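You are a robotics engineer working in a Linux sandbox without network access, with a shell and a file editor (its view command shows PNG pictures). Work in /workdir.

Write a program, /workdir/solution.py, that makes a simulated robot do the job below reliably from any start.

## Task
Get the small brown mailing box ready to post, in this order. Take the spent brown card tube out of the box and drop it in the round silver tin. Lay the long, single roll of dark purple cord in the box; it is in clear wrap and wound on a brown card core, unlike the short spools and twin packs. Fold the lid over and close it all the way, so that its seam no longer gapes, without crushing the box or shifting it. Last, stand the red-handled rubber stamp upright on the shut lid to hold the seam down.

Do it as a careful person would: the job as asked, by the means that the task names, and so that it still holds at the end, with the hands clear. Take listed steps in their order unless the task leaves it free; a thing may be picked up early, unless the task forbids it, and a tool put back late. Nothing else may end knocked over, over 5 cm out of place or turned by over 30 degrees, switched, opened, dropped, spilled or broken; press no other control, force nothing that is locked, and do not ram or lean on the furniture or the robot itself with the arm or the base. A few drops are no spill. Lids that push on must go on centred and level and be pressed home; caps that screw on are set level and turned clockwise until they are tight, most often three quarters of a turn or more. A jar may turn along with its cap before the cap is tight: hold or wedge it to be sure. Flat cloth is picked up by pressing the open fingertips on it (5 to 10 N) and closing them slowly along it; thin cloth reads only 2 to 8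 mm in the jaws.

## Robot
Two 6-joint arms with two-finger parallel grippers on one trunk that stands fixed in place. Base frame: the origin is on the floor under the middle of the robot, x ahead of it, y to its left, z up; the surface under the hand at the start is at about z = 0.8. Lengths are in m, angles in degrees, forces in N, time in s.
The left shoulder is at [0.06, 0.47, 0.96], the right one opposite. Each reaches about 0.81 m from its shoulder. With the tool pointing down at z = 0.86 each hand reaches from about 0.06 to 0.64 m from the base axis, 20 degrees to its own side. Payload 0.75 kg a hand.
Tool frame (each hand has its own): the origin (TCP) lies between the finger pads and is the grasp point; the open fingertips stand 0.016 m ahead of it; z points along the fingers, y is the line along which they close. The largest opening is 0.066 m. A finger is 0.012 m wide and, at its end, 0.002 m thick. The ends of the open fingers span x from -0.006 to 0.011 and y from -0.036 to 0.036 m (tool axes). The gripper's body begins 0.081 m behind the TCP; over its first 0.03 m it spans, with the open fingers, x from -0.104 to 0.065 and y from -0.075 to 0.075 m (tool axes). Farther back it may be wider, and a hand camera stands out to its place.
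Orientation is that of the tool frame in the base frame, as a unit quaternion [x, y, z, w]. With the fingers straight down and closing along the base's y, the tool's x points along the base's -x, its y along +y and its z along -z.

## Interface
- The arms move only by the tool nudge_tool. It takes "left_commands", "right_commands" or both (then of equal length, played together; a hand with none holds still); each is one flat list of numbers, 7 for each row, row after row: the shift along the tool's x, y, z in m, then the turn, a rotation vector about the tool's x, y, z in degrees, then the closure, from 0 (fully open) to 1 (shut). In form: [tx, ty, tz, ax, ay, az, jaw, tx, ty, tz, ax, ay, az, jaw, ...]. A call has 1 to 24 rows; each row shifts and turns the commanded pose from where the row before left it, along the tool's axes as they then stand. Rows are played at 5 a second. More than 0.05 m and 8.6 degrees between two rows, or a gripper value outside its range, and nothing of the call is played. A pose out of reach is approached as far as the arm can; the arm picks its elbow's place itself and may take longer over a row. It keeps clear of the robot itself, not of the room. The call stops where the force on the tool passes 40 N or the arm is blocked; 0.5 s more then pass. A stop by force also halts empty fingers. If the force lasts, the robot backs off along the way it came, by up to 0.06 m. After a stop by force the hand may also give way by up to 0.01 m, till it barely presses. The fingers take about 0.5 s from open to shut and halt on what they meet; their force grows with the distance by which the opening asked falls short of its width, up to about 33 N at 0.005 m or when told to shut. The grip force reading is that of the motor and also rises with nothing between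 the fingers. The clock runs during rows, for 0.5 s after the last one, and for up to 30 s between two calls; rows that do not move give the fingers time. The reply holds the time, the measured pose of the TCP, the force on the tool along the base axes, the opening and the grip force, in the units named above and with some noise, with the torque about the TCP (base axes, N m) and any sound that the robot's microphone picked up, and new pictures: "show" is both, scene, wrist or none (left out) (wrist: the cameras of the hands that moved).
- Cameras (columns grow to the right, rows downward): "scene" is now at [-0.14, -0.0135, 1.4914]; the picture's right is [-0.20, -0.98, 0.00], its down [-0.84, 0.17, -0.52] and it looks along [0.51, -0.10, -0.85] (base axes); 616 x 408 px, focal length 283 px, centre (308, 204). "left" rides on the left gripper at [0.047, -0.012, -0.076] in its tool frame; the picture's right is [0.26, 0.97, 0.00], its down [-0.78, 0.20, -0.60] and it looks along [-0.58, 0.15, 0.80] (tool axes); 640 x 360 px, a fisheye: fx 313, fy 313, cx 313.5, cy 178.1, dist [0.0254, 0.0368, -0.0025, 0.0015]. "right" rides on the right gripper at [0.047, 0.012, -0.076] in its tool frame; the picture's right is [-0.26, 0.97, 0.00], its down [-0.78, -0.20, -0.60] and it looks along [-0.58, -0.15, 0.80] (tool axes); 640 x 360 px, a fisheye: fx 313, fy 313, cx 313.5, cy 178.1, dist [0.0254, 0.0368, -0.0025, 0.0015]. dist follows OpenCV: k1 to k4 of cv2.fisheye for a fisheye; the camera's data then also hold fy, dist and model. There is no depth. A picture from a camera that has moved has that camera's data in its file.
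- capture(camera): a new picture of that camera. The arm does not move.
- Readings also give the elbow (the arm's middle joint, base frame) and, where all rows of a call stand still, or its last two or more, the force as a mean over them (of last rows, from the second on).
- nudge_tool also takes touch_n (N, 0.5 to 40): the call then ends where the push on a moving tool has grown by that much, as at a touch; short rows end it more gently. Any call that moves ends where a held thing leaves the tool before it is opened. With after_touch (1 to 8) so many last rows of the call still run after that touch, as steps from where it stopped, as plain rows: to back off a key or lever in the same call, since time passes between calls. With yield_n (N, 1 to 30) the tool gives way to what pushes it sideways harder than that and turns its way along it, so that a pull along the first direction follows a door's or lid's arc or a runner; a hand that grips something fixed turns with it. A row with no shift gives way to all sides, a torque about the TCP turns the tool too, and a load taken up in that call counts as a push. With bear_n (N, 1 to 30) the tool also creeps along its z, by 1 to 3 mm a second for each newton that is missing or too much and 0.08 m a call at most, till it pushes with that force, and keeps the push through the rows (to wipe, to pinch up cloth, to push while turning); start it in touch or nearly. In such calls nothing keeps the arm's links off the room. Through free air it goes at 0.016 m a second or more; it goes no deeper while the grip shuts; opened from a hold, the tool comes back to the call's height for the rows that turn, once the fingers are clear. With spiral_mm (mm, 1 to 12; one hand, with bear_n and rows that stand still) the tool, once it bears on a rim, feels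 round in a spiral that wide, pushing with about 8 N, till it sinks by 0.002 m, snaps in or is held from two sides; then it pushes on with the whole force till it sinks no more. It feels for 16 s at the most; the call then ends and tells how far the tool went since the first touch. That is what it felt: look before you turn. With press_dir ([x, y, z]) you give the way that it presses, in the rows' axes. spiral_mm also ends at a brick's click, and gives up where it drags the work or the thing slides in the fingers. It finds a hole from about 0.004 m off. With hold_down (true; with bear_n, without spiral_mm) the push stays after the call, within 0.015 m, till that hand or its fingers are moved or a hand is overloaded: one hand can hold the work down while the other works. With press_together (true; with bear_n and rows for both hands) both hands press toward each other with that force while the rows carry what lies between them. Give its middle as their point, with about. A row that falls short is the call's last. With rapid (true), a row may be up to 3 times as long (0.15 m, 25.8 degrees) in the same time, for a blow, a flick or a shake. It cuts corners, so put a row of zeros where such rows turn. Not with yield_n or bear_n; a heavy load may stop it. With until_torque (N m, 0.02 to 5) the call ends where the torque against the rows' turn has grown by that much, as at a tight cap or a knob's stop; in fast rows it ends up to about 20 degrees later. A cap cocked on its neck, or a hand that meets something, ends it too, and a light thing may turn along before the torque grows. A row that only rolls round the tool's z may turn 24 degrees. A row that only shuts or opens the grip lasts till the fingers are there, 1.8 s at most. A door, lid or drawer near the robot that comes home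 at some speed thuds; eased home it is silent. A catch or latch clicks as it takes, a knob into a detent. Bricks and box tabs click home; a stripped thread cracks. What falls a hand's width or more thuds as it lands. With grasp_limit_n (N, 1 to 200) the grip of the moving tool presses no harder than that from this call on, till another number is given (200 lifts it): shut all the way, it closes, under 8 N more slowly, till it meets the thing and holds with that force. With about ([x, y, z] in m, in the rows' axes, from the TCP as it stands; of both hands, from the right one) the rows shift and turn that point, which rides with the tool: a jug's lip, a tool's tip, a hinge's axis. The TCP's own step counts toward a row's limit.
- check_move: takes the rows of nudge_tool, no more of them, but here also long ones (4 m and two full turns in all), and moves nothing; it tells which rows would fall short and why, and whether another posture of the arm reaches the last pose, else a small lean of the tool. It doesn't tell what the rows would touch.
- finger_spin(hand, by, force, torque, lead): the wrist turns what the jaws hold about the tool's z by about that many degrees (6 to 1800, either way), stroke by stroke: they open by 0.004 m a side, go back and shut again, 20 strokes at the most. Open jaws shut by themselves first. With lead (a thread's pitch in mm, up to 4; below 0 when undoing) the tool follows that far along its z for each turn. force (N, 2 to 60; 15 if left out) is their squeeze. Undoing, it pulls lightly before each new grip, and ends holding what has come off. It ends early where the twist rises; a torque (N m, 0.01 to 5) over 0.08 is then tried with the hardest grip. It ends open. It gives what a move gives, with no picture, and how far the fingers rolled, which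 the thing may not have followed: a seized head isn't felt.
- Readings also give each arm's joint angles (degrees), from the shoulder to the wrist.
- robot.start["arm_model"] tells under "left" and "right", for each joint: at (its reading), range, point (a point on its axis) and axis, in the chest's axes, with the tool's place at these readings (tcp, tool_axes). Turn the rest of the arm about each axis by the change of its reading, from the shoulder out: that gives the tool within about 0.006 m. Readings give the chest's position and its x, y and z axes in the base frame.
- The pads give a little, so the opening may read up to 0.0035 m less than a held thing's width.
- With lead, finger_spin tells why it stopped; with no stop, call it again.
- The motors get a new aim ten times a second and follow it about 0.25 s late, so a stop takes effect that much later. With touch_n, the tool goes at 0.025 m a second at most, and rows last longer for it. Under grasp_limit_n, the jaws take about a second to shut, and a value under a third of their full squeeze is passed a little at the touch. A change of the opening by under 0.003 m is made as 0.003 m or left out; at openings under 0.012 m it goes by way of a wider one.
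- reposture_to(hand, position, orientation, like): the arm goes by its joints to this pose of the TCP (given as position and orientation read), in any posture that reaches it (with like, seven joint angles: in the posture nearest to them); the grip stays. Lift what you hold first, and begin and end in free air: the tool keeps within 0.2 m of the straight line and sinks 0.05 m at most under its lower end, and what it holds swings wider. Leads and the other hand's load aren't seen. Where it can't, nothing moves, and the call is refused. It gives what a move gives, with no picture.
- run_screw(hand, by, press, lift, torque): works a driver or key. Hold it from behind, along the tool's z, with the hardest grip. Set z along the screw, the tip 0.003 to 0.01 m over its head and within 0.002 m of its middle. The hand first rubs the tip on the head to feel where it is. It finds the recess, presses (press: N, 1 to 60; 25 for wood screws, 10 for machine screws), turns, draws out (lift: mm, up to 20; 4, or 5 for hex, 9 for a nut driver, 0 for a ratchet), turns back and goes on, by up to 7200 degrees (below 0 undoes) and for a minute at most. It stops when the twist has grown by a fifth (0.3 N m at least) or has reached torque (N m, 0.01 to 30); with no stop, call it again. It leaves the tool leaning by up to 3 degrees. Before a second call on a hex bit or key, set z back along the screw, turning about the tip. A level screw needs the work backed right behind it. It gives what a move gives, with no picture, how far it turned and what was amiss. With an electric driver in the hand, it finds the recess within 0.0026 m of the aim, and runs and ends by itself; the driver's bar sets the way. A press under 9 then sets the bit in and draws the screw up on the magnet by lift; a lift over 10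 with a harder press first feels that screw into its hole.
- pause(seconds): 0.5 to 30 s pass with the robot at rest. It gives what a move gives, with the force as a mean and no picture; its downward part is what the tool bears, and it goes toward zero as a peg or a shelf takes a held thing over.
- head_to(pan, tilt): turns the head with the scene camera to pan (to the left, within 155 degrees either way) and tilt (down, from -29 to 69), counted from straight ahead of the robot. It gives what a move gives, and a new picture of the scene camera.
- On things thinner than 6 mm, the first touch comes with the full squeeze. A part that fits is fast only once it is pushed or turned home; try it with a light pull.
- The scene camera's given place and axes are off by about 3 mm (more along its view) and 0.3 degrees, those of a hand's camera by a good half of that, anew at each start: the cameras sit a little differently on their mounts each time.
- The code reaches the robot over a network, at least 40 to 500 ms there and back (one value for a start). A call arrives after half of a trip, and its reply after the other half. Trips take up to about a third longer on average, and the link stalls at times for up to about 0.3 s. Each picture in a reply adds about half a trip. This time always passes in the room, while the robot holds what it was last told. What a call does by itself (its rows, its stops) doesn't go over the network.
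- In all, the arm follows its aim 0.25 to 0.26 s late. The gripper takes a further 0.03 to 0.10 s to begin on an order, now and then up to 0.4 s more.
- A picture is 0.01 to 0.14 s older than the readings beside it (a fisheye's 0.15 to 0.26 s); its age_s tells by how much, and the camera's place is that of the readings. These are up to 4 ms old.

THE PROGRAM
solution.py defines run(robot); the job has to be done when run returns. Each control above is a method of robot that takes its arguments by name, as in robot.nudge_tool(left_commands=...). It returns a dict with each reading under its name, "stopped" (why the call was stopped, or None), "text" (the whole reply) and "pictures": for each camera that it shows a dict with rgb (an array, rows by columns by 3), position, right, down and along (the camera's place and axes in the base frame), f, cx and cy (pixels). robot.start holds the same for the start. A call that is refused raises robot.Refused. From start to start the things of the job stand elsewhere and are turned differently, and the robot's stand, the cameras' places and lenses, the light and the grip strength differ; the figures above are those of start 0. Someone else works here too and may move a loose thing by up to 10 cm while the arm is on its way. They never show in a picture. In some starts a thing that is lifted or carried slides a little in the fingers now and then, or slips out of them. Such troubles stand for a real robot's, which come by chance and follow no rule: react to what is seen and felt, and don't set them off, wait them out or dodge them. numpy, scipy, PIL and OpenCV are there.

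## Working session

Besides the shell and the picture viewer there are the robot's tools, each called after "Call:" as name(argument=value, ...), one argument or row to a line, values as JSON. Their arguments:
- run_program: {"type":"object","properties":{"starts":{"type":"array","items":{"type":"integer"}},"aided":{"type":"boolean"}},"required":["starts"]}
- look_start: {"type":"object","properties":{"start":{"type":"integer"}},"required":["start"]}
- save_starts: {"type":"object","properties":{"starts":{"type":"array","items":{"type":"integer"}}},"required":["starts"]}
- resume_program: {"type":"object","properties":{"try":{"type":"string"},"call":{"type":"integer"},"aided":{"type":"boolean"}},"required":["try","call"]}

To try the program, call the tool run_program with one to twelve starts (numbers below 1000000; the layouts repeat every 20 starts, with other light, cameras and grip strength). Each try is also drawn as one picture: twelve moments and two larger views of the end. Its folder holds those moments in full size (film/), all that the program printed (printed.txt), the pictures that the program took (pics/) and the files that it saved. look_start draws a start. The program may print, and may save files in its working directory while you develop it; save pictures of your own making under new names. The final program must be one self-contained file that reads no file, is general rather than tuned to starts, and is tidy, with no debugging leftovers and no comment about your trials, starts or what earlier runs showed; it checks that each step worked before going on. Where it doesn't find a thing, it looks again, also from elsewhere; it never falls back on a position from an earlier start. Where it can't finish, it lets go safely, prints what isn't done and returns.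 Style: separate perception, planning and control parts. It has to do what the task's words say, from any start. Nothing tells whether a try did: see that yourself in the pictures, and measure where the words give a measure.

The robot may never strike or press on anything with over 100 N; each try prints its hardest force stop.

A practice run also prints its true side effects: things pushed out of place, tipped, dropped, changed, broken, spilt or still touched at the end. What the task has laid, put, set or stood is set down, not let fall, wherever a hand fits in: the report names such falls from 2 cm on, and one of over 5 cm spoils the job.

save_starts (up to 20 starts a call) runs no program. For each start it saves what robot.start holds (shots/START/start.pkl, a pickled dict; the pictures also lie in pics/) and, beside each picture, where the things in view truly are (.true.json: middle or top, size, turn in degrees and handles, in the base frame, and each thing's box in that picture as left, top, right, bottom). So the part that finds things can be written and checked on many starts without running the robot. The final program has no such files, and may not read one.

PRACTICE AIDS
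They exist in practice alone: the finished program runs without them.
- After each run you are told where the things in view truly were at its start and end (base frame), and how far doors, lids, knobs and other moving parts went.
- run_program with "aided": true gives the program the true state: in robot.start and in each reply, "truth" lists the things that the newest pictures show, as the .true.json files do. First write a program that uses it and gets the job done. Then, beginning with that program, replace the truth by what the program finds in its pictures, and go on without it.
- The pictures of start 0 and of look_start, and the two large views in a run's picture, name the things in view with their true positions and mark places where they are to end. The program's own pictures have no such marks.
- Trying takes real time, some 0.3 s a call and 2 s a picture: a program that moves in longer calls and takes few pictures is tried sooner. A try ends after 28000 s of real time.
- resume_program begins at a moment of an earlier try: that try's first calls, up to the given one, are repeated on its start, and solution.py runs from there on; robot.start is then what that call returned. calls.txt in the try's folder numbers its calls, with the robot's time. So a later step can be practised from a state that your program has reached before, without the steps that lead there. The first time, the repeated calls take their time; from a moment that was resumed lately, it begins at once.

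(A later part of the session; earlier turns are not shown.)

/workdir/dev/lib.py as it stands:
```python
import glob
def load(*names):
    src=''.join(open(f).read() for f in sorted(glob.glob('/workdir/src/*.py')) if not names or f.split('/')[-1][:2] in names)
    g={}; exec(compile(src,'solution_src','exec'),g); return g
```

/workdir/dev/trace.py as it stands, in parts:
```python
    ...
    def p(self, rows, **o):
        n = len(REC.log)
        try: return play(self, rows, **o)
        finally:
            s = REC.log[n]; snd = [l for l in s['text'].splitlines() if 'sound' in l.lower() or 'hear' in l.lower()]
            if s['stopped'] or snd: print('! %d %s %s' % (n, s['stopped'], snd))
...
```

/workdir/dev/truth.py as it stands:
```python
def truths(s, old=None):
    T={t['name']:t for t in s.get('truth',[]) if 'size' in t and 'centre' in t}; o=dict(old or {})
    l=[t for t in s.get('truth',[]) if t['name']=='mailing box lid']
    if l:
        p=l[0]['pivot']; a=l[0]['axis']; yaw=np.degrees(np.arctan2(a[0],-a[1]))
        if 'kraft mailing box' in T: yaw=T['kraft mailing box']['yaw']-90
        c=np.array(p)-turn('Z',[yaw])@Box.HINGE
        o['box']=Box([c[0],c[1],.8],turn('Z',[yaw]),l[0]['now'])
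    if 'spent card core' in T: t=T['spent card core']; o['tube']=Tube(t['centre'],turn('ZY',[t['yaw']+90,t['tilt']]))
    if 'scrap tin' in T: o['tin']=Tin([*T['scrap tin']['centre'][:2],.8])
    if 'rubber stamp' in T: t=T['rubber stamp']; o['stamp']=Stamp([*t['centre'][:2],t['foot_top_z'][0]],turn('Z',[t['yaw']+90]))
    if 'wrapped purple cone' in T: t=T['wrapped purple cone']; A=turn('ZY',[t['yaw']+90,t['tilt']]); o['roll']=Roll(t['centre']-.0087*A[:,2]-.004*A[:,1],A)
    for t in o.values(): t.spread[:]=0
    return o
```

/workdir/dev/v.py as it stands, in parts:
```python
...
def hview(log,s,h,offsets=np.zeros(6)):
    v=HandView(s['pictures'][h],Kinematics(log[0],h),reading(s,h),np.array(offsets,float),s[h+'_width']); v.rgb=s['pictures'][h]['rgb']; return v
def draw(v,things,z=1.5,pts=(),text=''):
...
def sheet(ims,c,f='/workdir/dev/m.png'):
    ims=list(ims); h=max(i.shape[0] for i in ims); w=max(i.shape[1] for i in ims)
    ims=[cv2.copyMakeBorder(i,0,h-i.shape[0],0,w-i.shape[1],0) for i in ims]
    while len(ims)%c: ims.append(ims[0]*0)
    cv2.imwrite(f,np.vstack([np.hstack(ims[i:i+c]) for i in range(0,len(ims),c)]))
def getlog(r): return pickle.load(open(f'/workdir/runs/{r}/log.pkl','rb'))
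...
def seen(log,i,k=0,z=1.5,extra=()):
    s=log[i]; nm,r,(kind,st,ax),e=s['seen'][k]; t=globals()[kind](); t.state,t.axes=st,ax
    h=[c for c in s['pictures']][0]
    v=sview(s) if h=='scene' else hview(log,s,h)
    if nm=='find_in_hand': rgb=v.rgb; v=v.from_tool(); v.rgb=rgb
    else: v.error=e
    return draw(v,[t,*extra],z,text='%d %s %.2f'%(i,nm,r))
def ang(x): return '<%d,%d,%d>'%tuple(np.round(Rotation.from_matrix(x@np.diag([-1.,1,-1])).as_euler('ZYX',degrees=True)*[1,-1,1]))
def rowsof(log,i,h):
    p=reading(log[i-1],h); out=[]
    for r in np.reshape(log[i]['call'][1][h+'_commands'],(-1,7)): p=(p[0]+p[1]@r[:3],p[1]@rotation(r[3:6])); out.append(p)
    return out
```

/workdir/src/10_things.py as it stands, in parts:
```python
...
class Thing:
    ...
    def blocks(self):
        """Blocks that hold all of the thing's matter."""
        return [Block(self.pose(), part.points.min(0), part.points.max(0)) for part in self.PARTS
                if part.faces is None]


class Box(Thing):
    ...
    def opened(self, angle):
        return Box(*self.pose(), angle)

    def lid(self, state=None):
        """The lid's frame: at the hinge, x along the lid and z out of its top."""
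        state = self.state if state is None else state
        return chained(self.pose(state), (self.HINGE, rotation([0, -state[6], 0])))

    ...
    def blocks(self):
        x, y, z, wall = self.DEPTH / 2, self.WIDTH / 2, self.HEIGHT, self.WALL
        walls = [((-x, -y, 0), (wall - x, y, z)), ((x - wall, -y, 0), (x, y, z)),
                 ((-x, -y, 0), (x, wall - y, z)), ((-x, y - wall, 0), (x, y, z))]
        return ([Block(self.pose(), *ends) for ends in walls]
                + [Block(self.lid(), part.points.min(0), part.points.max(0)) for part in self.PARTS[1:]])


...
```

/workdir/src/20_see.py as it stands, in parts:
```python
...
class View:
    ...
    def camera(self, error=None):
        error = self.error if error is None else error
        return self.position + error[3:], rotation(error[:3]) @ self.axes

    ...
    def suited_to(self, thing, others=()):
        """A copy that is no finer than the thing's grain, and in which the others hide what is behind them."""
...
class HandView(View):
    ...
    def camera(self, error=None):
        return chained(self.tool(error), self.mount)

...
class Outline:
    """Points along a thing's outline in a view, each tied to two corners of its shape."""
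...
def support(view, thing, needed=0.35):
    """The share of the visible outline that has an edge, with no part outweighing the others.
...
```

```bash
cd /workdir; cat dev/v.py dev/hist.py dev/mk.sh dev/o.sh dev/ed.py; ls dev
```

```text
import sys,pickle,time; sys.path.insert(0,'/workdir/dev')
from lib import load; globals().update(load()); exec(open('/workdir/dev/truth.py').read())
np.set_printoptions(suppress=True,linewidth=200)
def reading(s,h): return np.array(s[h+'_position']),Rotation.from_quat(s[h+'_orientation']).as_matrix()
def hview(log,s,h,offsets=np.zeros(6)):
    v=HandView(s['pictures'][h],Kinematics(log[0],h),reading(s,h),np.array(offsets,float),s[h+'_width']); v.rgb=s['pictures'][h]['rgb']; return v
def draw(v,things,z=1.5,pts=(),text=''):
    im=cv2.resize(v.rgb[...,::-1],None,fx=z,fy=z,interpolation=cv2.INTER_CUBIC)
    dot=lambda q,c,r=3: cv2.circle(im,tuple(np.round(((q.clip(-999,9999)+.5)*z-.5)*4).astype(int)),r,c,-1,cv2.LINE_AA,2)
    for t in things:
        o=Outline(v,t,2 if v.fisheye is None else 4); sh=v.sees(o.pixels)
        for q,s_ in zip(o.pixels,sh): dot(q,(0,255,0) if s_ else (0,0,255))
    for p in pts: dot(v.project(np.array(p)),(0,255,255),10)
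    cv2.putText(im,text,(4,16),0,.55,(0,255,255),2)
    return im
def sheet(ims,c,f='/workdir/dev/m.png'):
    ims=list(ims); h=max(i.shape[0] for i in ims); w=max(i.shape[1] for i in ims)
    ims=[cv2.copyMakeBorder(i,0,h-i.shape[0],0,w-i.shape[1],0) for i in ims]
    while len(ims)%c: ims.append(ims[0]*0)
    cv2.imwrite(f,np.vstack([np.hstack(ims[i:i+c]) for i in range(0,len(ims),c)]))
def getlog(r): return pickle.load(open(f'/workdir/runs/{r}/log.pkl','rb'))
def calib(v,things,reach=36):
    best=None
    for roll in range(-8,9,4):
        v.error=np.r_[0.,0,0,0,0,roll]; v.spread=np.array([1.5,1.5,2,2,2,2.])
        sc=slide_onto(v,things[0],reach,priors_of(v,things[:1]))
        if best is None or sc>best[0]: best=(sc,v.error.copy())
    v.error=best[1]; pr=priors_of(v,things); pr[:6]=0; v.spread=np.array([1.5,1.5,2,2,2,4.])
    refine(v,things[:1],pr[:13],(10,8,5)); return refine(v,things,pr)
def sview(s):
    v=View(s['pictures']['scene']); v.rgb=s['pictures']['scene']['rgb']; return v
def alltruth(log,upto=None):
    T={}
    for s in log[::-1]: T=truths(s,T)
    if upto is not None:
        for s in log[:upto+1]: T=truths(s,T)
    return T
SCENES=[('006_start0',3),('006_start1',3),('006_start2',3),('006_start5',3),('011_start3',4),('011_start8',4),('011_start17',4)]
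KIND=dict(box=Box,tin=Tin,roll=Roll,stamp=Stamp,tube=Tube)
def benchof(T): return Bench({KIND[k]:t for k,t in T.items()})
def cal(log,c,h):
    v=hview(log,log[c],h); v.spread=np.array([1.5,1.5,2,2,2,4.]); return align(v,benchof(alltruth(log,c)),Box,.03,(-8,-4,0,4,8)).error
def seen(log,i,k=0,z=1.5,extra=()):
    s=log[i]; nm,r,(kind,st,ax),e=s['seen'][k]; t=globals()[kind](); t.state,t.axes=st,ax
    h=[c for c in s['pictures']][0]
    v=sview(s) if h=='scene' else hview(log,s,h)
    if nm=='find_in_hand': rgb=v.rgb; v=v.from_tool(); v.rgb=rgb
    else: v.error=e
    return draw(v,[t,*extra],z,text='%d %s %.2f'%(i,nm,r))
def ang(x): return '<%d,%d,%d>'%tuple(np.round(Rotation.from_matrix(x@np.diag([-1.,1,-1])).as_euler('ZYX',degrees=True)*[1,-1,1]))
def rowsof(log,i,h):
    p=reading(log[i-1],h); out=[]
    for r in np.reshape(log[i]['call'][1][h+'_commands'],(-1,7)): p=(p[0]+p[1]@r[:3],p[1]@rotation(r[3:6])); out.append(p)
    return out
from v import *
N={'kraft mailing box':'box','spent card core':'tube','scrap tin':'tin','rubber stamp':'stamp','wrapped purple cone':'roll'}
def hist(r,only=None):
    log=getlog(r); last={}; out=[]
    for i,s in enumerate(log):
        for t in s.get('truth',[]):
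            if t['name'] in N and 'centre' in t: n=N[t['name']]; v=np.r_[np.array(t['centre'])*1e3,t['yaw'],t['tilt']]
            elif t['name']=='mailing box lid': n='lid'; v=np.array([t['now']])
            else: continue
            if only and n not in only: continue
            if n not in last or (abs(v-last[n][1])[:3]).max()>1.5: out.append('%s%s %s %s'%('%d-'%last[n][0] if n in last else '',i,n,v.round().astype(int))) if n in last else 0; last[n]=[i,v]
            else: last[n][0]=i
    print(r,re.sub(r' +',' ',' | '.join(out)))
import re
def slides(r):
    log=getlog(r); out=[]
    for h in ('left','right'):
        last=None
        for i,s in enumerate(log):
            c=s['call'][1]; jaw=c[h+'_commands'][-1] if h+'_commands' in c else None
            if jaw is not None and jaw<1: last=None
            if jaw!=1: continue
            p=reading(s,h)
            for t in s.get('truth',[]):
                if t['name'] in N and 'centre' in t and N[t['name']] in('tube','roll','stamp'):
                    q=(t['centre']-p[0])@p[1]*1e3; a=turn('ZY',[t['yaw']+90,t['tilt']])[:,2]@p[1]
                    if np.linalg.norm(q)<45 or (last and last[0]==t['name']):
                        if last and last[0]==t['name'] and np.linalg.norm(q-last[1])>3 and np.linalg.norm(last[1])<45: out.append('%d %s %s>%s'%(i,N[t['name']],last[1].round().astype(int),q.round().astype(int)))
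                        last=(t['name'],q)
    print(r,'slides:',re.sub(r' +',' ',' | '.join(out)))
if __name__=='__main__':
    for r in sys.argv[2:]:
        if sys.argv[1]=='slides': slides(r)
        else: hist(r,None if sys.argv[1]=='all' else sys.argv[1].split(','))
#!/bin/bash
# mk.sh [extras] -> traced solution.py ; mk.sh final -> clean
cd /workdir
if [ "$1" = final ]; then cat src/*.py > solution.py; else cat src/*.py dev/trace.py "$@" dev/rec.py > solution.py; fi
python3 -m py_compile solution.py && wc -l solution.py
#!/bin/bash
# o.sh run [from [to]] : compact trace
awk -v a=${2:-0} -v b=${3:-9999} '{n=($1=="!")?$2:$1} (n+0>=a && n+0<=b) || n !~ /^[0-9]+$/' /workdir/runs/$1/out.txt | grep -v -E "^ *[0-9]+ (${SKIP:-go|grip . 0.066|XX}) " | sed -E 's/ +/ /g; s/=> None //; s/ 0s$//; s/\[ /[/g; s/ \]/]/g; s/([^0-9])0\.([0-9])/\1.\2/g; s/\. / /g; s/\.\]/]/g; s/left/L/g; s/right/R/g' | cut -c1-170
def sub(f,*pairs):
    f='/workdir/src/'+[x for x in __import__('os').listdir('/workdir/src') if x.startswith(f)][0] if len(f)==2 else f
    s=open(f).read()
    for a,b in pairs:
        assert s.count(a)==1,(f,a,s.count(a))
        s=s.replace(a,b)
    open(f,'w').write(s)
an2.py
an3.py
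base.py
common.py
ctl0.py
e1.py
e2.py
e3.py
e4.py
e5.py
ed.py
efit.py
exp1.py
exp2.py
exp3.py
exp4.py
exp5.py
exp6.py
exp7.py
exp8.py
exp9.py
f1.py
f2.py
f3.py
f4.py
f5.py
f6.py
f7.py
f8.py
fing.py
hist.py
kin.py
lib.py
ls.py
m.png
m2.png
mk.sh
mont.py
o.sh
p1.py
p2.py
q1.py
q10.py
q11.py
q12.py
q13.py
q14.py
q15.py
q16.py
q2.py
q3.py
q4.py
q5.py
q6.py
q7.py
q8.py
q9.py
r1.py
r2.py
r3.py
rec.py
ref.pkl
shape.py
t1.py
t2.py
t3.py
tab.py
trace.py
truecam.py
truestart.py
truth.py
v.py
```

```bash
cd /workdir/dev; python3 hist.py all 017_start25; python3 hist.py slides 017_start25 017_start30; python3 hist.py roll 017_start30; cat trace.py rec.py; sed -n 70,80p ../runs/017_start25/calls.txt | cut -c1-200
```

```text
017_start25 43-44 tube [387 99 827 -93 9] | 44-45 tube [385 100 852 -93 10] | 45-46 tube [412 -85 886 -75 14] | 47-48 tube [409 -87 892 -73 15] | 48-49 tube [410 -86 895 -73 15] | 50-51 tube [411 -84 885 -73 15] | 51-52 tube [413 -87 887 -72 15] | 52-53 tube [412 -85 883 -73 15] | 53-54 tube [410 -83 858 -73 15] | 54-55 tube [410 -88 825 -73 0] | 72-73 roll [445 267 816 -90 91] | 73-74 roll [446 267 840 -90 91] | 74-75 roll [430 152 818 85 91] | 74-78 box [383 70 821 82 0]
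017_start25 slides: 75 roll [-7 1 5]>[-28 -23 147]
017_start30 slides: 39 roll [-8 -3 5]>[-8 2 35] | 41 roll [-8 2 35]>[-6 2 86] | 52 roll [-12 -1 8]>[-11 2 11] | 53 roll [-11 2 11]>[-17 3 14] | 16 tube [ 5 -2 16]>[ 6 1 18]
017_start30 37-38 roll [444 274 816 -89 91] | 38-39 roll [446 278 814 -90 91] | 50-51 roll [446 278 816 -89 89] | 51-52 roll [446 279 838 -90 87] | 52-53 roll [ 413 88 902 -179 89] | 53-54 roll [ 413 88 877 -179 89] | 56-57 roll [ 409 88 867 -179 89] | 57-58 roll [ 394 86 824 -178 89] | 58-59 roll [ 393 87 818 -176 91] | 66-67 roll [ 394 85 818 -176 91]


def _trace():
    import time
    def fmt(x):
        if isinstance(x, Sighting): return 'S(%.2f %s)' % (x.rating, fmt(x.thing))
        if isinstance(x, Transfer): return 'T(%.1f %s %s -> %s %s)' % (x.cost, x.arm and x.arm.side, fmt(x.grasp), fmt(x.release), fmt(x.goal.landmark))
        if isinstance(x, Box): return 'Box%s yaw %.1f lid %.1f' % (x.state[:2].round(4), rotation_vector(x.pose()[1])[2], x.angle)
        if isinstance(x, Thing): return '%s%s z%s' % (type(x).__name__, x.pose()[0].round(4), x.pose()[1][:, 2].round(2))
        if isinstance(x, type): return x.__name__
        if isinstance(x, Arm): return x.side
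        if isinstance(x, np.ndarray) and x.shape == (3, 3):
            a = Rotation.from_matrix(x @ np.diag([-1., 1, -1])).as_euler('ZYX', degrees=True); return '<%d,%d,%d>' % tuple(np.round(a * [1, -1, 1]))
        if isinstance(x, np.ndarray): return str(x.round(3))
        if isinstance(x, Goal): return ''
        if isinstance(x, tuple): return '(' + ' '.join(fmt(y) for y in x) + ')'
        if isinstance(x, (float, np.floating)): return '%.3f' % x
        return str(x) if isinstance(x, (bool, np.bool_, int, str, type(None))) else ''
    def wrap(owner, name, args=True):
        f = owner[name] if isinstance(owner, dict) else getattr(owner, name)
        def g(*a, **k):
            t = time.process_time(); r = f(*a, **k); extra = ''
            if name in ('find', 'align') and r.error is not None and isinstance(a[0], HandView): extra = ' d%s e%s' % (((a[0].tool(r.error)[0] - a[0].tool()[0]) * 1e3).round(0), r.error.round(1))
            if name in ('find', 'align', 'find_in_hand'): REC.log[-1].setdefault('seen', []).append((name, r.rating, r.thing and (type(r.thing).__name__, r.thing.state, r.thing.axes), r.error))
            if isinstance(a[0], Arm) and not isinstance(owner, dict): extra = ' at %s w%.3f F%s' % (a[0].pose()[0].round(4), a[0].width(), np.round(a[0].reply[a[0].side + '_force']))
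            print(' %3d %s %s => %s%s %.0fs' % (len(REC.log) - 1, name, ' '.join(filter(None, map(fmt, a))) if args else '', fmt(r), extra, time.process_time() - t)); return r
        if isinstance(owner, dict): owner[name] = g
        else: setattr(owner, name, g)
    for n in ('find', 'align'): wrap(globals(), n, False)
    for n in ('find_in_hand',): wrap(globals(), n)
    for n in ('plan_move',): wrap(globals(), n, False)
    for n in ('settle', 'bear_down', 'grip', 'rise', 'feel_floor', 'go'): wrap(Arm, n)
    for n in ('travel', 'pick', 'put', 'lower', 'note_slip', 'has_moved', 'put_aside'): wrap(Job, n)
    play = Arm.play
    def p(self, rows, **o):
        n = len(REC.log)
        try: return play(self, rows, **o)
        finally:
            s = REC.log[n]; snd = [l for l in s['text'].splitlines() if 'sound' in l.lower() or 'hear' in l.lower()]
            if s['stopped'] or snd: print('! %d %s %s' % (n, s['stopped'], snd))
    Arm.play = p
_trace()


class _Recorder:
    def __init__(self, robot):
        self._r = robot; self.start = robot.start; self.Refused = robot.Refused; self.log = []
        self._add('start', {}, robot.start)
    def _add(self, name, kw, s):
        d = {k: v for k, v in s.items() if k not in ('pictures',)}
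        d['pictures'] = {c: dict(p) for c, p in s.get('pictures', {}).items()}
        d['call'] = (name, kw); self.log.append(d)
    def __getattr__(self, name):
        f = getattr(self._r, name)
        def g(**kw):
            assert len(self.log) < 230, 'too many calls'
            s = f(**kw); self._add(name, kw, s); return s
        return g
_run = run
def run(robot):
    import pickle, traceback
    np.set_printoptions(suppress=True, linewidth=200)
    r = _Recorder(robot); globals()['REC'] = r
    import io, contextlib
    buf = io.StringIO(); tb = None
    with contextlib.redirect_stdout(buf):
        try: _run(r)
        except Exception: tb = traceback.format_exc()
    open('out.txt', 'w').write(buf.getvalue() + (tb or ''))
    print('\n'.join(l[:200] for l in buf.getvalue().splitlines() if not l.startswith(('left', 'right', ' ', '#')))[-900:])
    if tb: print(tb[-500:])
    pickle.dump(r.log, open('log.pkl', 'wb'))
70 198.0 s nudge_tool
71 200.8 s nudge_tool
72 201.8 s nudge_tool
73 204.5 s nudge_tool
74 206.4 s nudge_tool
75 211.6 s nudge_tool
76 213.2 s pause
77 215.3 s nudge_tool
78 218.0 s nudge_tool
79 219.4 s nudge_tool
80 220.2 s nudge_tool
```

View /workdir/runs/017_start25/film.png

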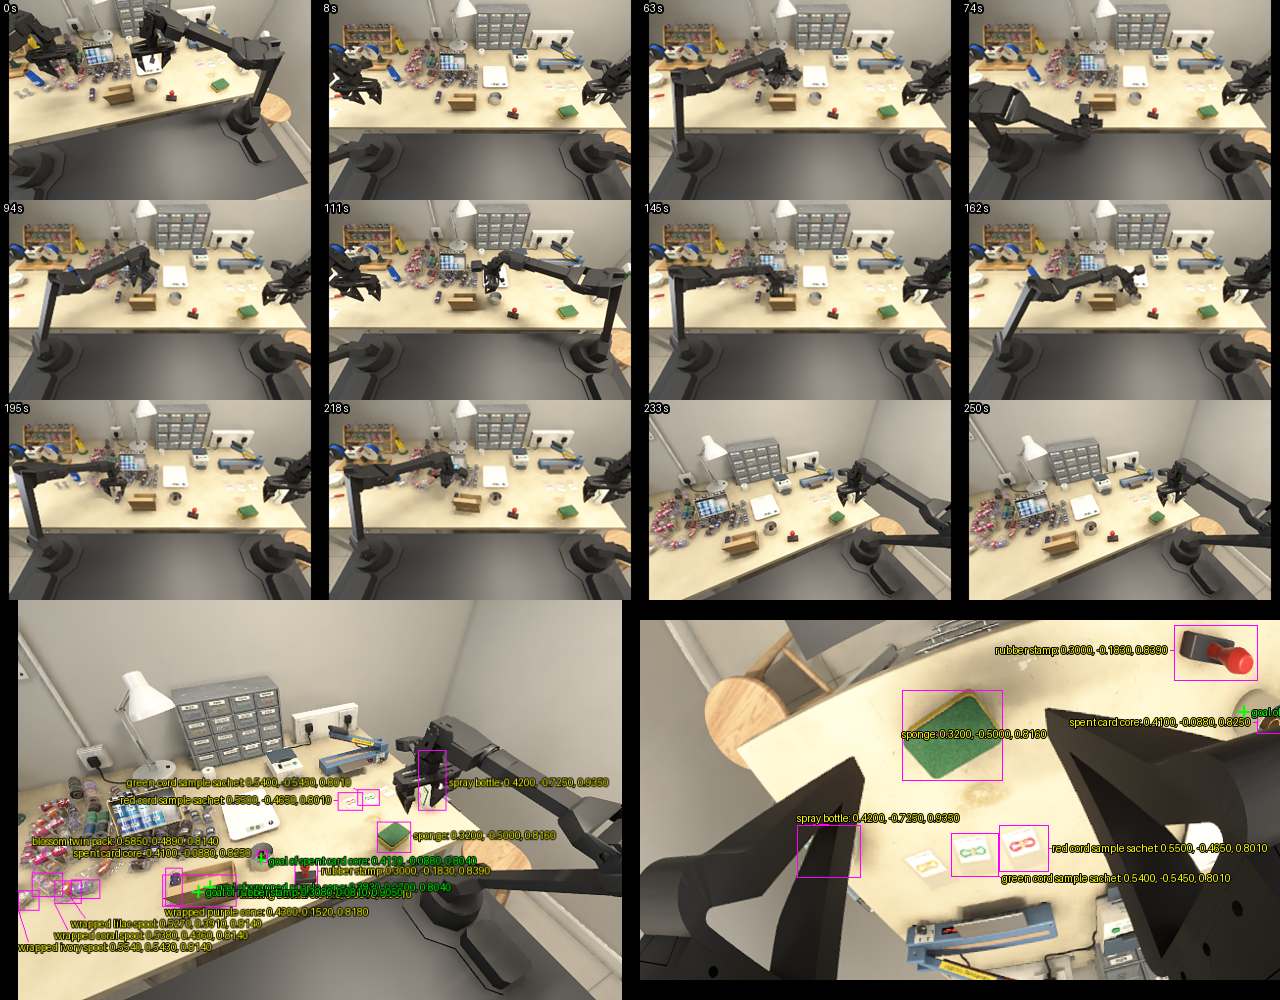

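```bash
cd /workdir/dev; cat > s1.py <<'E'
from v import *
log=getlog('017_start25')
ims=[seen(log,i,0,1.2) for i in (80,82,86,61)]
sheet(ims,2)
for i in (74,75,76): print(i,log[i]['text'][:700],'\n')
print([ (np.round(p[0],3).tolist(),ang(p[1])) for p in rowsof(log,75,'left')])
E
python3 s1.py
```

```text
74 clock: 206.4
left_position: [0.4396, 0.2661, 0.8457]
left_orientation: [-0.006, 0.999, -0.004, -0.046]
left_force: [2.3, -1.2, -8.3]
left_torque: [-0.02, -0.24, -0.03]
left_width: 0.044
left_finger_force: 10.4
left_joint angles: [26.9, 27.1, 0.0, 94.0, 3.2, 63.4, 26.1]
left_elbow: [0.229, 0.3841, 1.1998]
right_position: [0.2213, -0.4503, 1.0583]
right_orientation: [0.07, 0.997, 0.009, -0.02]
right_force: [0.6, 0.0, -0.5]
right_torque: [0.01, -0.01, -0.02]
right_width: 0.066
right_finger_force: 0.1
right_joint angles: [5.2, -36.3, 0.0, 122.3, 1.4, 96.1, 13.3]
right_elbow: [-0.069, -0.4822, 1.2368]
left joints allow a turn about the tool's z of: [200.0, -150.0]
chest position: [0.0, -0.0, 0.96 

75 clock: 211.6
left_position: [0.4419, 0.1819, 0.9655]
left_orientation: [0.347, 0.935, -0.003, -0.066]
left_force: [-1.9, 0.4, -1.0]
left_torque: [0.06, -0.04, -0.03]
left_width: 0.0153
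left_finger_force: 0.1
left_joint angles: [36.0, 30.8, 0.0, 63.8, 2.4, 92.7, -4.8]
left_elbow: [0.2259, 0.3501, 1.1872]
right_position: [0.2213, -0.4503, 1.0583]
right_orientation: [0.07, 0.997, 0.009, -0.02]
right_force: [0.5, 0.2, 1.4]
right_torque: [0.01, 0.16, -0.03]
right_width: 0.066
right_finger_force: 0.1
right_joint angles: [5.2, -36.3, 0.0, 122.3, 1.4, 96.1, 13.3]
right_elbow: [-0.069, -0.4822, 1.2368]
left joints allow a turn about the tool's z of: [170.0, -180.0]
chest position: [0.0, -0.0, 0.96]
c 

76 clock: 213.2
left_position: [0.4418, 0.1816, 0.9656]
left_orientation: [0.347, 0.935, -0.004, -0.067]
left_force: [-3.5, 0.8, -0.8]
left_mean force: [-2.76, 1.37, -1.1]
left_torque: [0.05, -0.11, 0.02]
left_width: 0.0
left_finger_force: 6.3
left_joint angles: [36.0, 30.8, 0.0, 63.8, 2.5, 92.7, -4.8]
left_elbow: [0.2259, 0.3501, 1.1872]
right_position: [0.2213, -0.4503, 1.0583]
right_orientation: [0.07, 0.997, 0.009, -0.02]
right_force: [-0.5, 0.6, 1.2]
right_mean force: [0.39, 0.24, 1.1]
right_torque: [0.0, 0.16, 0.0]
right_width: 0.066
right_finger_force: 0.0
right_joint angles: [5.2, -36.3, 0.0, 122.3, 1.4, 96.1, 13.3]
right_elbow: [-0.069, -0.4822, 1.2368]
chest position: [0.0, -0.0, 0.96 

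[([0.44, 0.266, 0.859], '<1,-5,0>'), ([0.44, 0.266, 0.872], '<1,-5,0>'), ([0.44, 0.265, 0.885], '<1,-5,0>'), ([0.441, 0.265, 0.899], '<1,-5,0>'), ([0.441, 0.265, 0.912], '<1,-5,0>'), ([0.441, 0.264, 0.925], '<0,-5,0>'), ([0.441, 0.264, 0.939], '<0,-5,0>'), ([0.441, 0.264, 0.952], '<0,-5,0>'), ([0.441, 0.263, 0.965], '<0,-5,0>'), ([0.441, 0.263, 0.965], '<0,-5,0>'), ([0.442, 0.249, 0.949], '<-7,-8,0>'), ([0.443, 0.236, 0.95], '<-14,-8,-1>'), ([0.443, 0.222, 0.95], '<-20,-8,-1>'), ([0.443, 0.209, 0.95], '<-27,-9,-2>'), ([0.442, 0.195, 0.95], '<-34,-9,-3>'), ([0.441, 0.182, 0.95], '<-41,-9,-4>'), ([0.438, 0.169, 0.949], '<-48,-9,-4>'), ([0.435, 0.156, 0.949], '<-55,-9,-5>'), ([0.431, 0.143, 0.948], '<-61,-9,-6>'), ([0.427, 0.13, 0.947], '<-68,-8,-7>'), ([0.422, 0.118, 0.946], '<-75,-8,-8>'), ([0.416, 0.106, 0.945], '<-82,-8,-9>'), ([0.41, 0.094, 0.943], '<-88,-7,-10>'), ([0.409, 0.095, 0.934], '<-88,-7,-10>')]
```

View /workdir/dev/m.png

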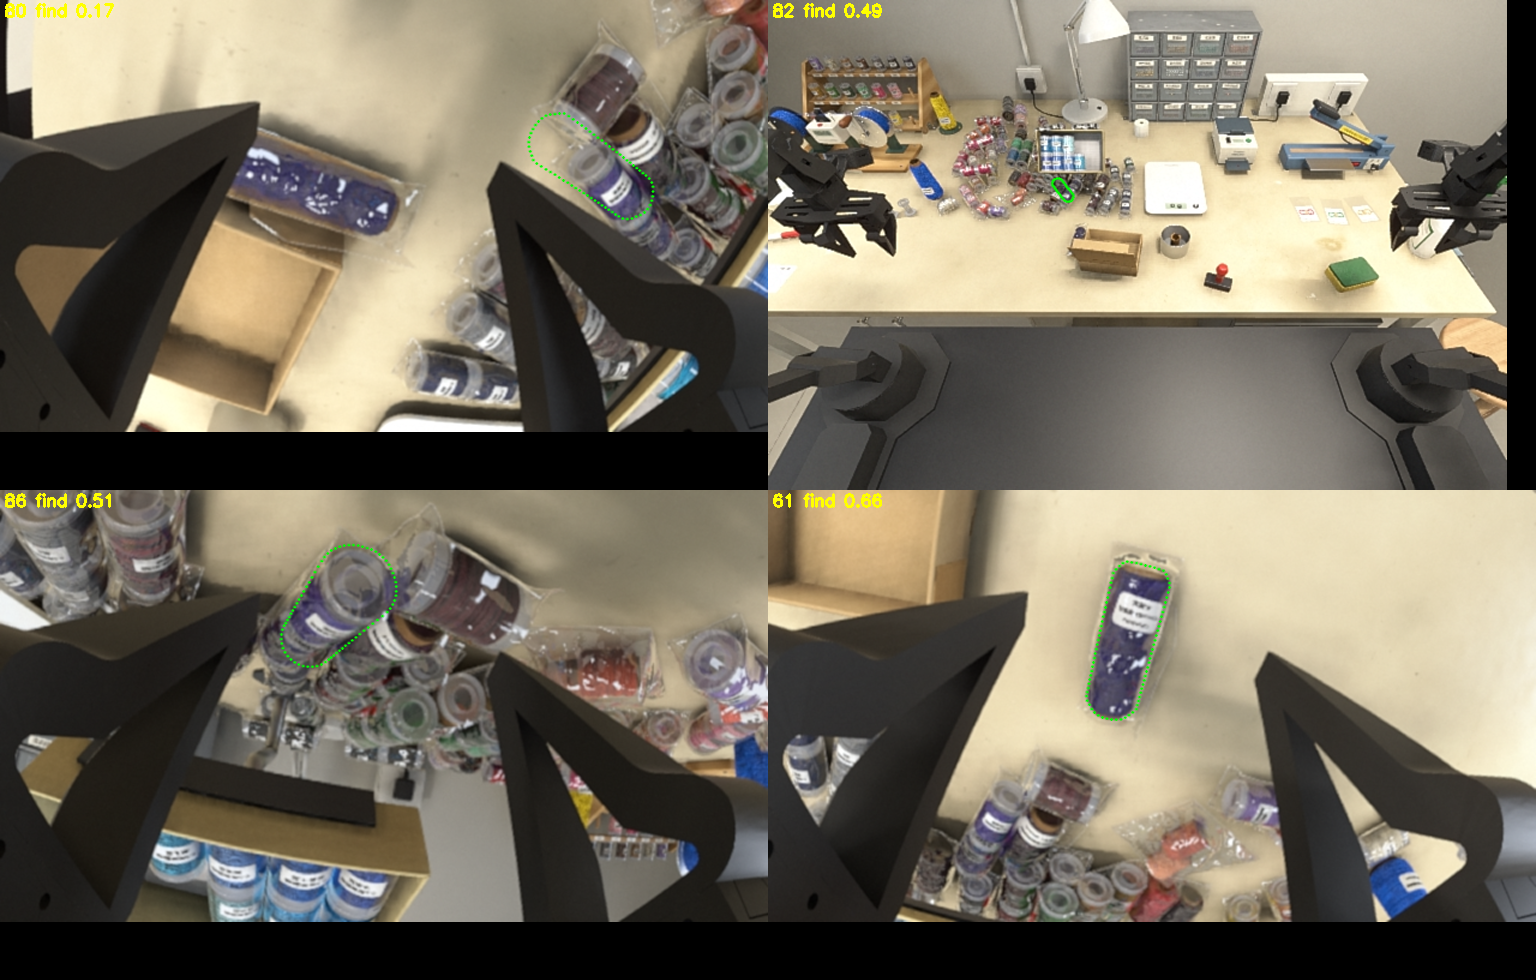

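```bash
cd /workdir/dev; cat > s1.py <<'E'
from v import *
log=getlog('017_start25')
ims=[seen(log,i,k,1.2) for i,k in ((8,1),(22,1))]
log=getlog('017_start30')
for i,s in enumerate(log):
    if 50<i<60 and s['pictures']: print(i,list(s['pictures'])); ims.append(draw(hview(log,s,'left'),[],1.2))
log=getlog('017_start22')
for i,s in enumerate(log):
    if s['pictures'] and 0.04<s['left_width']<0.048: print(i,list(s['pictures'])); ims.append(draw(hview(log,s,'left'),[],1.2))
sheet(ims[:4],2)
E
python3 s1.py; tail -5 ../runs/017_start25/printed.txt; python3 - <<'E'
import pickle
log=pickle.load(open('/workdir/runs/017_start25/log.pkl','rb'))
for i in (3,8,78,80):
  for t in log[i].get('truth',[]):
    if any(k in t['name'] for k in ('purple cone','card core','mailing','tray','stamp')): print(i,t)
E
```

```text
55 ['left']
56 ['scene']
! 75 stopped in row 17 (left hand): the held thing left the tool; the commanded pose is now the measured one ['heard: thud']
Stopped: no hand can get at the roll of cord.
Not done: lay the roll of cord in the box; close the lid; stand the stamp on the lid.
3 {'name': 'spent card core', 'centre': [0.39, 0.1, 0.825], 'size': [0.023, 0.023, 0.042], 'yaw': -90.0, 'tilt': 0, 'foot_top_z': [0.804, 0.846]}
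3 {'name': 'wrapped purple cone', 'centre': [0.444, 0.276, 0.815], 'size': [0.046, 0.033, 0.108], 'yaw': -90.0, 'tilt': 91, 'foot_top_z': [0.798, 0.833]}
3 {'name': 'mailing box', 'top': [0.39, 0.1, 0.804], 'size': [0.134, 0.098], 'yaw': 90.0}
3 {'name': 'mailing box lid', 'centre': [0.318, 0.1, 0.901], 'handles': [[0.31, 0.1, 0.946]], 'moves': 'turns', 'axis': [0.0, -1.0, 0.0], 'pivot': [0.338, 0.1, 0.843], 'now': 110.0, 'shut_open': [0.0, 115.0]}
3 {'name': 'rubber stamp', 'centre': [0.3, -0.183, 0.839], 'size': [0.062, 0.03, 0.078], 'yaw': 72.0, 'tilt': 0, 'foot_top_z': [0.8, 0.878], 'handles': [[0.3, -0.183, 0.86]]}
3 {'name': 'mailing box top', 'top': [0.314, 0.1, 0.905], 'size': [0.12, 0.07], 'yaw': 90.0}
8 {'name': 'spent card core', 'centre': [0.39, 0.1, 0.825], 'size': [0.023, 0.023, 0.042], 'yaw': -90.0, 'tilt': 0, 'foot_top_z': [0.804, 0.846]}
8 {'name': 'wrapped purple cone', 'centre': [0.444, 0.276, 0.815], 'size': [0.046, 0.033, 0.108], 'yaw': -90.0, 'tilt': 91, 'foot_top_z': [0.798, 0.833]}
8 {'name': 'mailing box', 'top': [0.39, 0.1, 0.804], 'size': [0.134, 0.098], 'yaw': 90.0}
8 {'name': 'mailing box lid', 'centre': [0.318, 0.1, 0.901], 'handles': [[0.31, 0.1, 0.946]], 'moves': 'turns', 'axis': [0.0, -1.0, 0.0], 'pivot': [0.338, 0.1, 0.843], 'now': 110.0, 'shut_open': [0.0, 115.0]}
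8 {'name': 'rubber stamp', 'centre': [0.3, -0.183, 0.839], 'size': [0.062, 0.03, 0.078], 'yaw': 72.0, 'tilt': 0, 'foot_top_z': [0.8, 0.878], 'handles': [[0.3, -0.183, 0.86]]}
8 {'name': 'mailing box top', 'top': [0.314, 0.1, 0.905], 'size': [0.12, 0.07], 'yaw': 90.0}
8 {'name': 'kraft mailing box', 'centre': [0.39, 0.1, 0.821], 'size': [0.14, 0.104, 0.042], 'yaw': 90.0, 'tilt': 0, 'foot_top_z': [0.8, 0.842]}
8 {'name': 'kraft sample tray', 'centre': [0.62, 0.18, 0.944], 'size': [0.173, 0.105, 0.038], 'yaw': -90.0, 'tilt': 50, 'foot_top_z': [0.892, 0.997]}
78 {'name': 'spent card core', 'centre': [0.41, -0.088, 0.825], 'size': [0.023, 0.023, 0.042], 'yaw': -73.0, 'tilt': 0, 'foot_top_z': [0.804, 0.846]}
78 {'name': 'wrapped purple cone', 'centre': [0.43, 0.152, 0.818], 'size': [0.046, 0.033, 0.108], 'yaw': 85.0, 'tilt': 91, 'foot_top_z': [0.793, 0.843]}
78 {'name': 'mailing box', 'top': [0.383, 0.07, 0.804], 'size': [0.134, 0.098], 'yaw': 82.0}
78 {'name': 'mailing box lid', 'centre': [0.312, 0.08, 0.901], 'handles': [[0.304, 0.081, 0.946]], 'moves': 'turns', 'axis': [-0.13, -0.99, 0.0], 'pivot': [0.332, 0.077, 0.843], 'now': 110.3, 'shut_open': [0.0, 115.0]}
78 {'name': 'rubber stamp', 'centre': [0.3, -0.183, 0.839], 'size': [0.062, 0.03, 0.078], 'yaw': 72.0, 'tilt': 0, 'foot_top_z': [0.8, 0.878], 'handles': [[0.3, -0.183, 0.86]]}
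78 {'name': 'mailing box top', 'top': [0.308, 0.081, 0.905], 'size': [0.12, 0.07], 'yaw': 82.0}
78 {'name': 'kraft mailing box', 'centre': [0.383, 0.07, 0.821], 'size': [0.14, 0.104, 0.042], 'yaw': 82.0, 'tilt': 0, 'foot_top_z': [0.8, 0.842]}
80 {'name': 'spent card core', 'centre': [0.41, -0.088, 0.825], 'size': [0.023, 0.023, 0.042], 'yaw': -73.0, 'tilt': 0, 'foot_top_z': [0.804, 0.846]}
80 {'name': 'wrapped purple cone', 'centre': [0.43, 0.152, 0.818], 'size': [0.046, 0.033, 0.108], 'yaw': 85.0, 'tilt': 91, 'foot_top_z': [0.793, 0.843]}
80 {'name': 'mailing box', 'top': [0.383, 0.07, 0.804], 'size': [0.134, 0.098], 'yaw': 82.0}
80 {'name': 'mailing box lid', 'centre': [0.312, 0.08, 0.901], 'handles': [[0.304, 0.081, 0.946]], 'moves': 'turns', 'axis': [-0.13, -0.99, 0.0], 'pivot': [0.332, 0.077, 0.843], 'now': 110.3, 'shut_open': [0.0, 115.0]}
80 {'name': 'rubber stamp', 'centre': [0.3, -0.183, 0.839], 'size': [0.062, 0.03, 0.078], 'yaw': 72.0, 'tilt': 0, 'foot_top_z': [0.8, 0.878], 'handles': [[0.3, -0.183, 0.86]]}
80 {'name': 'mailing box top', 'top': [0.308, 0.081, 0.905], 'size': [0.12, 0.07], 'yaw': 82.0}
80 {'name': 'kraft mailing box', 'centre': [0.383, 0.07, 0.821], 'size': [0.14, 0.104, 0.042], 'yaw': 82.0, 'tilt': 0, 'foot_top_z': [0.8, 0.842]}Traceback (most recent call last):
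  File "/workdir/dev/s1.py", line 6, in <module>
    if 50<i<60 and s['pictures']: print(i,list(s['pictures'])); ims.append(draw(hview(log,s,'left'),[],1.2))
                                                                                ~~~~~^^^^^^^^^^^^^^
  File "/workdir/dev/v.py", line 6, in hview
    v=HandView(s['pictures'][h],Kinematics(log[0],h),reading(s,h),np.array(offsets,float),s[h+'_width']); v.rgb=s['pictures'][h]['rgb']; return v
               ~~~~~~~~~~~~~^^^
KeyError: 'left'
```

```bash
cd /workdir/dev; cat > s1.py <<'E'
from v import *
log=getlog('017_start25')
ims=[seen(log,i,k,1.2) for i,k in ((8,1),(22,1))]
for r in (30,22,23,37):
  log=getlog('017_start%d'%r)
  for i,s in enumerate(log):
    if 'left' in s['pictures'] and 0.04<s['left_width']<0.048: print(r,i,list(s['pictures'])); ims.append(draw(hview(log,s,'left'),[],1.2,text='%d %d'%(r,i)))
sheet(ims[:6],2)
E
python3 s1.py
```

```text
22 48 ['left']
23 43 ['left']
37 41 ['left']
```

View /workdir/dev/m.png

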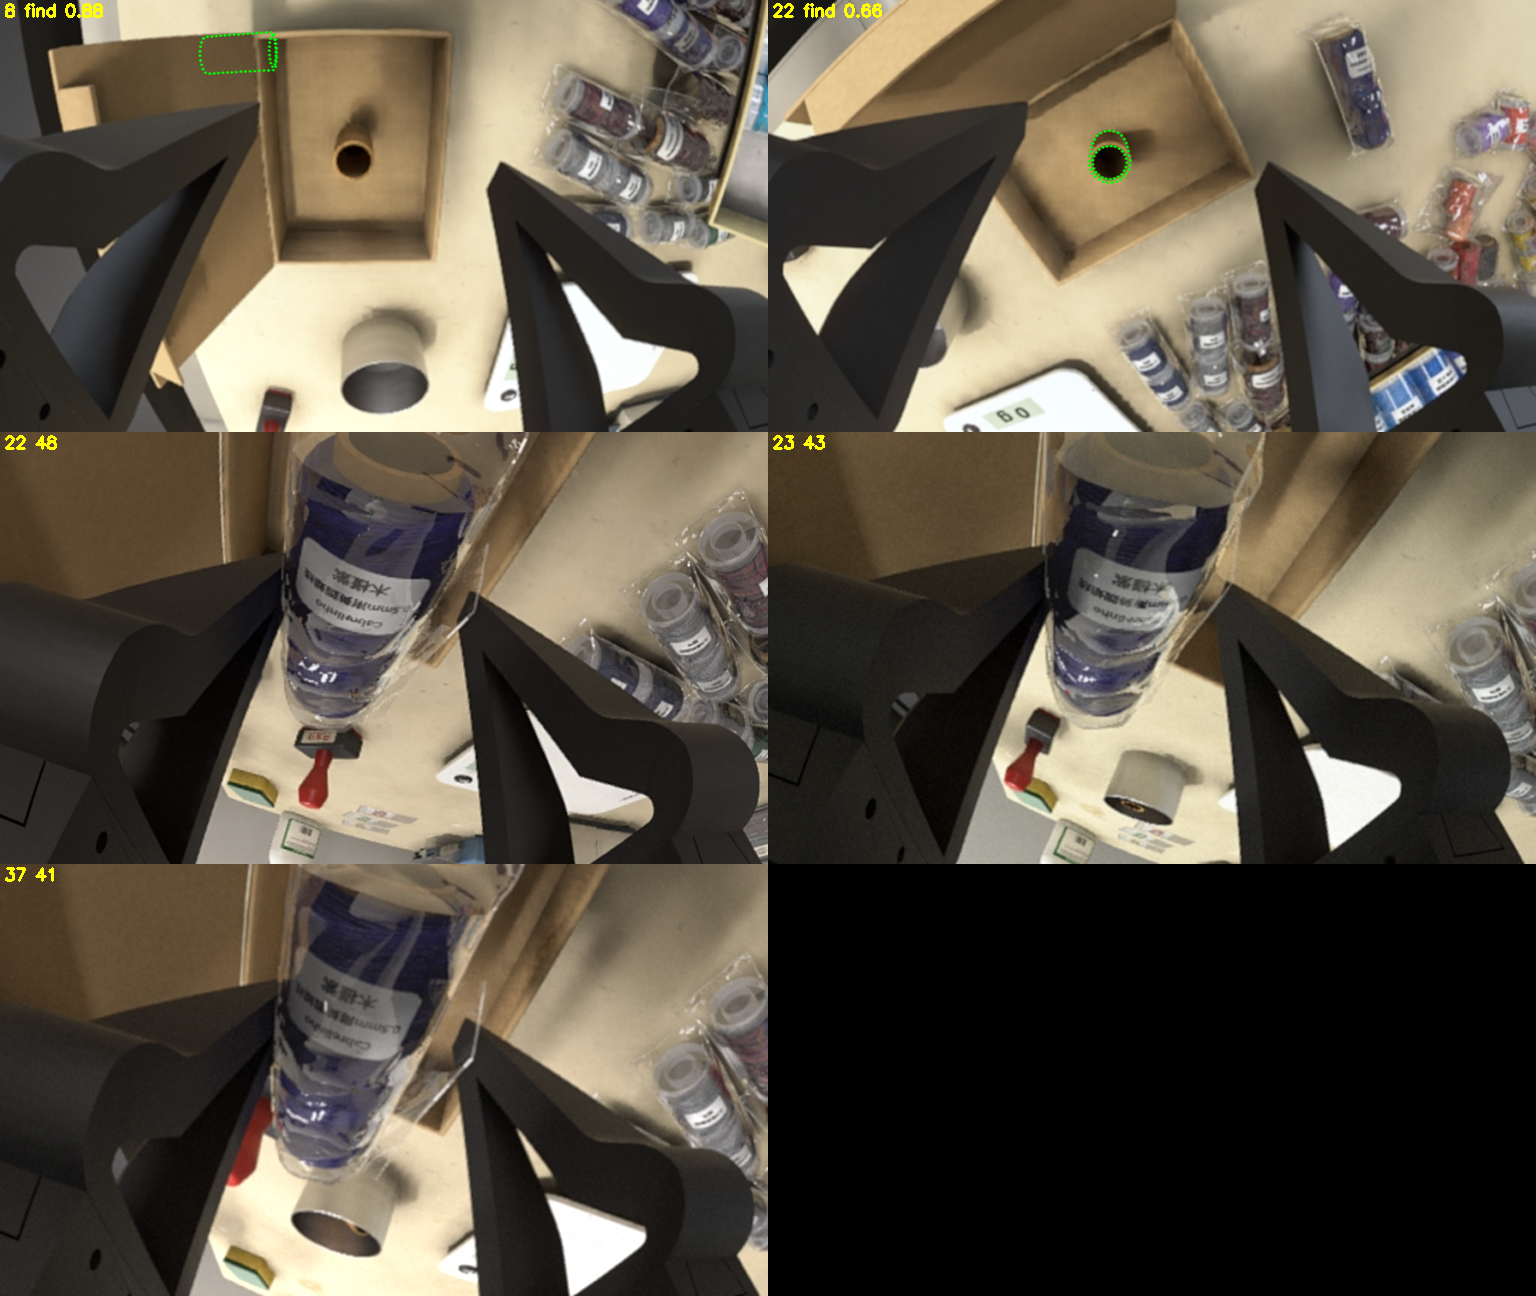

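```bash
cd /workdir/dev; cat lib.py truth.py; cat > s2.py <<'E'
from v import *
log=getlog('017_start25')
def thing(rec):
    kind,st,ax=rec[2]; t=globals()[kind](); t.state,t.axes=st.copy(),ax; return t
s=log[8]; box=thing(s['seen'][0]); tube=thing(s['seen'][1]); print(box.state,tube.state)
v=hview(log,s,'left',s['seen'][1][3]); v2=v.suited_to(tube,[box])
o=Outline(v2,tube); print(o.clear.astype(int),o.parts); print(support(v2,tube),support(v2,tube,.8)); print(v2.camera()[0])
print(box.opened(110).lid(), box.blocks()[4])
E
python3 s2.py
```

```text
import glob
def load(*names):
    src=''.join(open(f).read() for f in sorted(glob.glob('/workdir/src/*.py')) if not names or f.split('/')[-1][:2] in names)
    g={}; exec(compile(src,'solution_src','exec'),g); return g
def truths(s, old=None):
    T={t['name']:t for t in s.get('truth',[]) if 'size' in t and 'centre' in t}; o=dict(old or {})
    l=[t for t in s.get('truth',[]) if t['name']=='mailing box lid']
    if l:
        p=l[0]['pivot']; a=l[0]['axis']; yaw=np.degrees(np.arctan2(a[0],-a[1]))
        if 'kraft mailing box' in T: yaw=T['kraft mailing box']['yaw']-90
        c=np.array(p)-turn('Z',[yaw])@Box.HINGE
        o['box']=Box([c[0],c[1],.8],turn('Z',[yaw]),l[0]['now'])
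    if 'spent card core' in T: t=T['spent card core']; o['tube']=Tube(t['centre'],turn('ZY',[t['yaw']+90,t['tilt']]))
    if 'scrap tin' in T: o['tin']=Tin([*T['scrap tin']['centre'][:2],.8])
    if 'rubber stamp' in T: t=T['rubber stamp']; o['stamp']=Stamp([*t['centre'][:2],t['foot_top_z'][0]],turn('Z',[t['yaw']+90]))
    if 'wrapped purple cone' in T: t=T['wrapped purple cone']; A=turn('ZY',[t['yaw']+90,t['tilt']]); o['roll']=Roll(t['centre']-.0087*A[:,2]-.004*A[:,1],A)
    for t in o.values(): t.spread[:]=0
    return o
[  0.38240942   0.0949726    0.79988388   0.25770542   0.31754741  10.48900245 111.07155021] [ 0.31366227  0.1555733   0.81152832  0.00549781 -0.0310428  -2.07123893]
[0 0 0 0 0 0 0 0 0 0 0 0 0 0 0 0 0 0 0 0 0 0 0 0 0 1 1 1 1 1 1 1 1 1 1 0 0 0 0 0 0 0 0 0 0 0 0 0 0 0 0 0 0 0 0 0 0 0 0 0 0 0 1 1 1 1 1 1 1 1 1 1 1 1 1 1 0 0 1 1 1 1 1] [0 0 0 0 0 0 0 0 0 0 0 0 0 0 0 0 0 0 0 0 0 0 0 0 0 0 0 0 0 0 0 0 0 0 0 0 0 0 0 0 0 0 0 0 0 0 0 0 0 0 0 0 0 0 0 0 0 0 0 0 0 0 1 1 1 1 1 1 1 1 1 1 1 1 1 1 1 1 1 1 1 1 1]
0.9553314121037464 0.6365207373271888
[0.38422662 0.1587948  1.0431072 ]
(array([0.33068306, 0.09617254, 0.84319605]), array([[-0.33633041,  0.02637933, -0.94137452],
       [ 0.00528674,  0.99964475,  0.02612336],
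       [ 0.94172921,  0.00380928, -0.33635039]])) Block(pose=(array([0.33068306, 0.09617254, 0.84319605]), array([[-0.35387622,  0.02637933, -0.93492018],
       [ 0.00577435,  0.99964475,  0.02601992],
       [ 0.93527444,  0.00380928, -0.35390283]])), low=array([ 0.   , -0.07 , -0.001]), high=array([0.1075, 0.07  , 0.001 ]))
```

```bash
cd /workdir; python3 - <<'E'
import json,glob,collections
import numpy as np
D=collections.defaultdict(list)
for k in range(20):
    seen={}
    for f in glob.glob(f'shots/{k}/pics/*.true.json'):
        j=json.load(open(f)); j=j if isinstance(j,list) else j.get('things',j)
        for t in j:
            if 'centre' in t and 'size' in t: seen[t['name']]=t
    for n,t in seen.items(): D[n].append([*t['centre'],t.get('foot_top_z',[0,0])[1],max(t['size'])])
for n,v in sorted(D.items(),key=lambda kv:np.min(np.array(kv[1])[:,0])):
    v=np.array(v)
    if v[:,0].min()<0.63 and abs(v[:,1]).min()<0.56: print(n[:28].ljust(28),len(v),'x',v[:,0].min(),v[:,0].max(),'y',v[:,1].min(),v[:,1].max(),'top',v[:,3].max(),'L',v[:,4].max())
E
```

```text
rubber stamp                 20 x 0.259 0.451 y -0.36 -0.069 top 0.878 L 0.078
scrap tin                    17 x 0.296 0.463 y -0.295 -0.088 top 0.85 L 0.072
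spent card core              20 x 0.39 0.39 y 0.0 0.1 top 0.846 L 0.042
kraft mailing box            18 x 0.39 0.39 y 0.0 0.1 top 0.842 L 0.14
wrapped purple cone          20 x 0.444 0.444 y 0.176 0.276 top 0.833 L 0.108
wrapped dusky rose spool     4 x 0.549 0.55 y 0.158 0.258 top 0.832 L 0.056
navy twin pack               6 x 0.562 0.562 y -0.06 0.04 top 0.829 L 0.089
slate twin pack              1 x 0.57 0.57 y 0.086 0.086 top 0.829 L 0.089
whale-fall blue cord spool   20 x 0.603 0.603 y 0.089 0.189 top 0.948 L 0.044
prussian blue cord spool     20 x 0.603 0.603 y 0.118 0.218 top 0.948 L 0.044
jade blue cord spool         20 x 0.603 0.603 y 0.059 0.159 top 0.948 L 0.044
iceland blue cord spool      20 x 0.603 0.603 y 0.148 0.248 top 0.948 L 0.044
kraft sample tray            14 x 0.62 0.62 y 0.08 0.18 top 0.997 L 0.173
```

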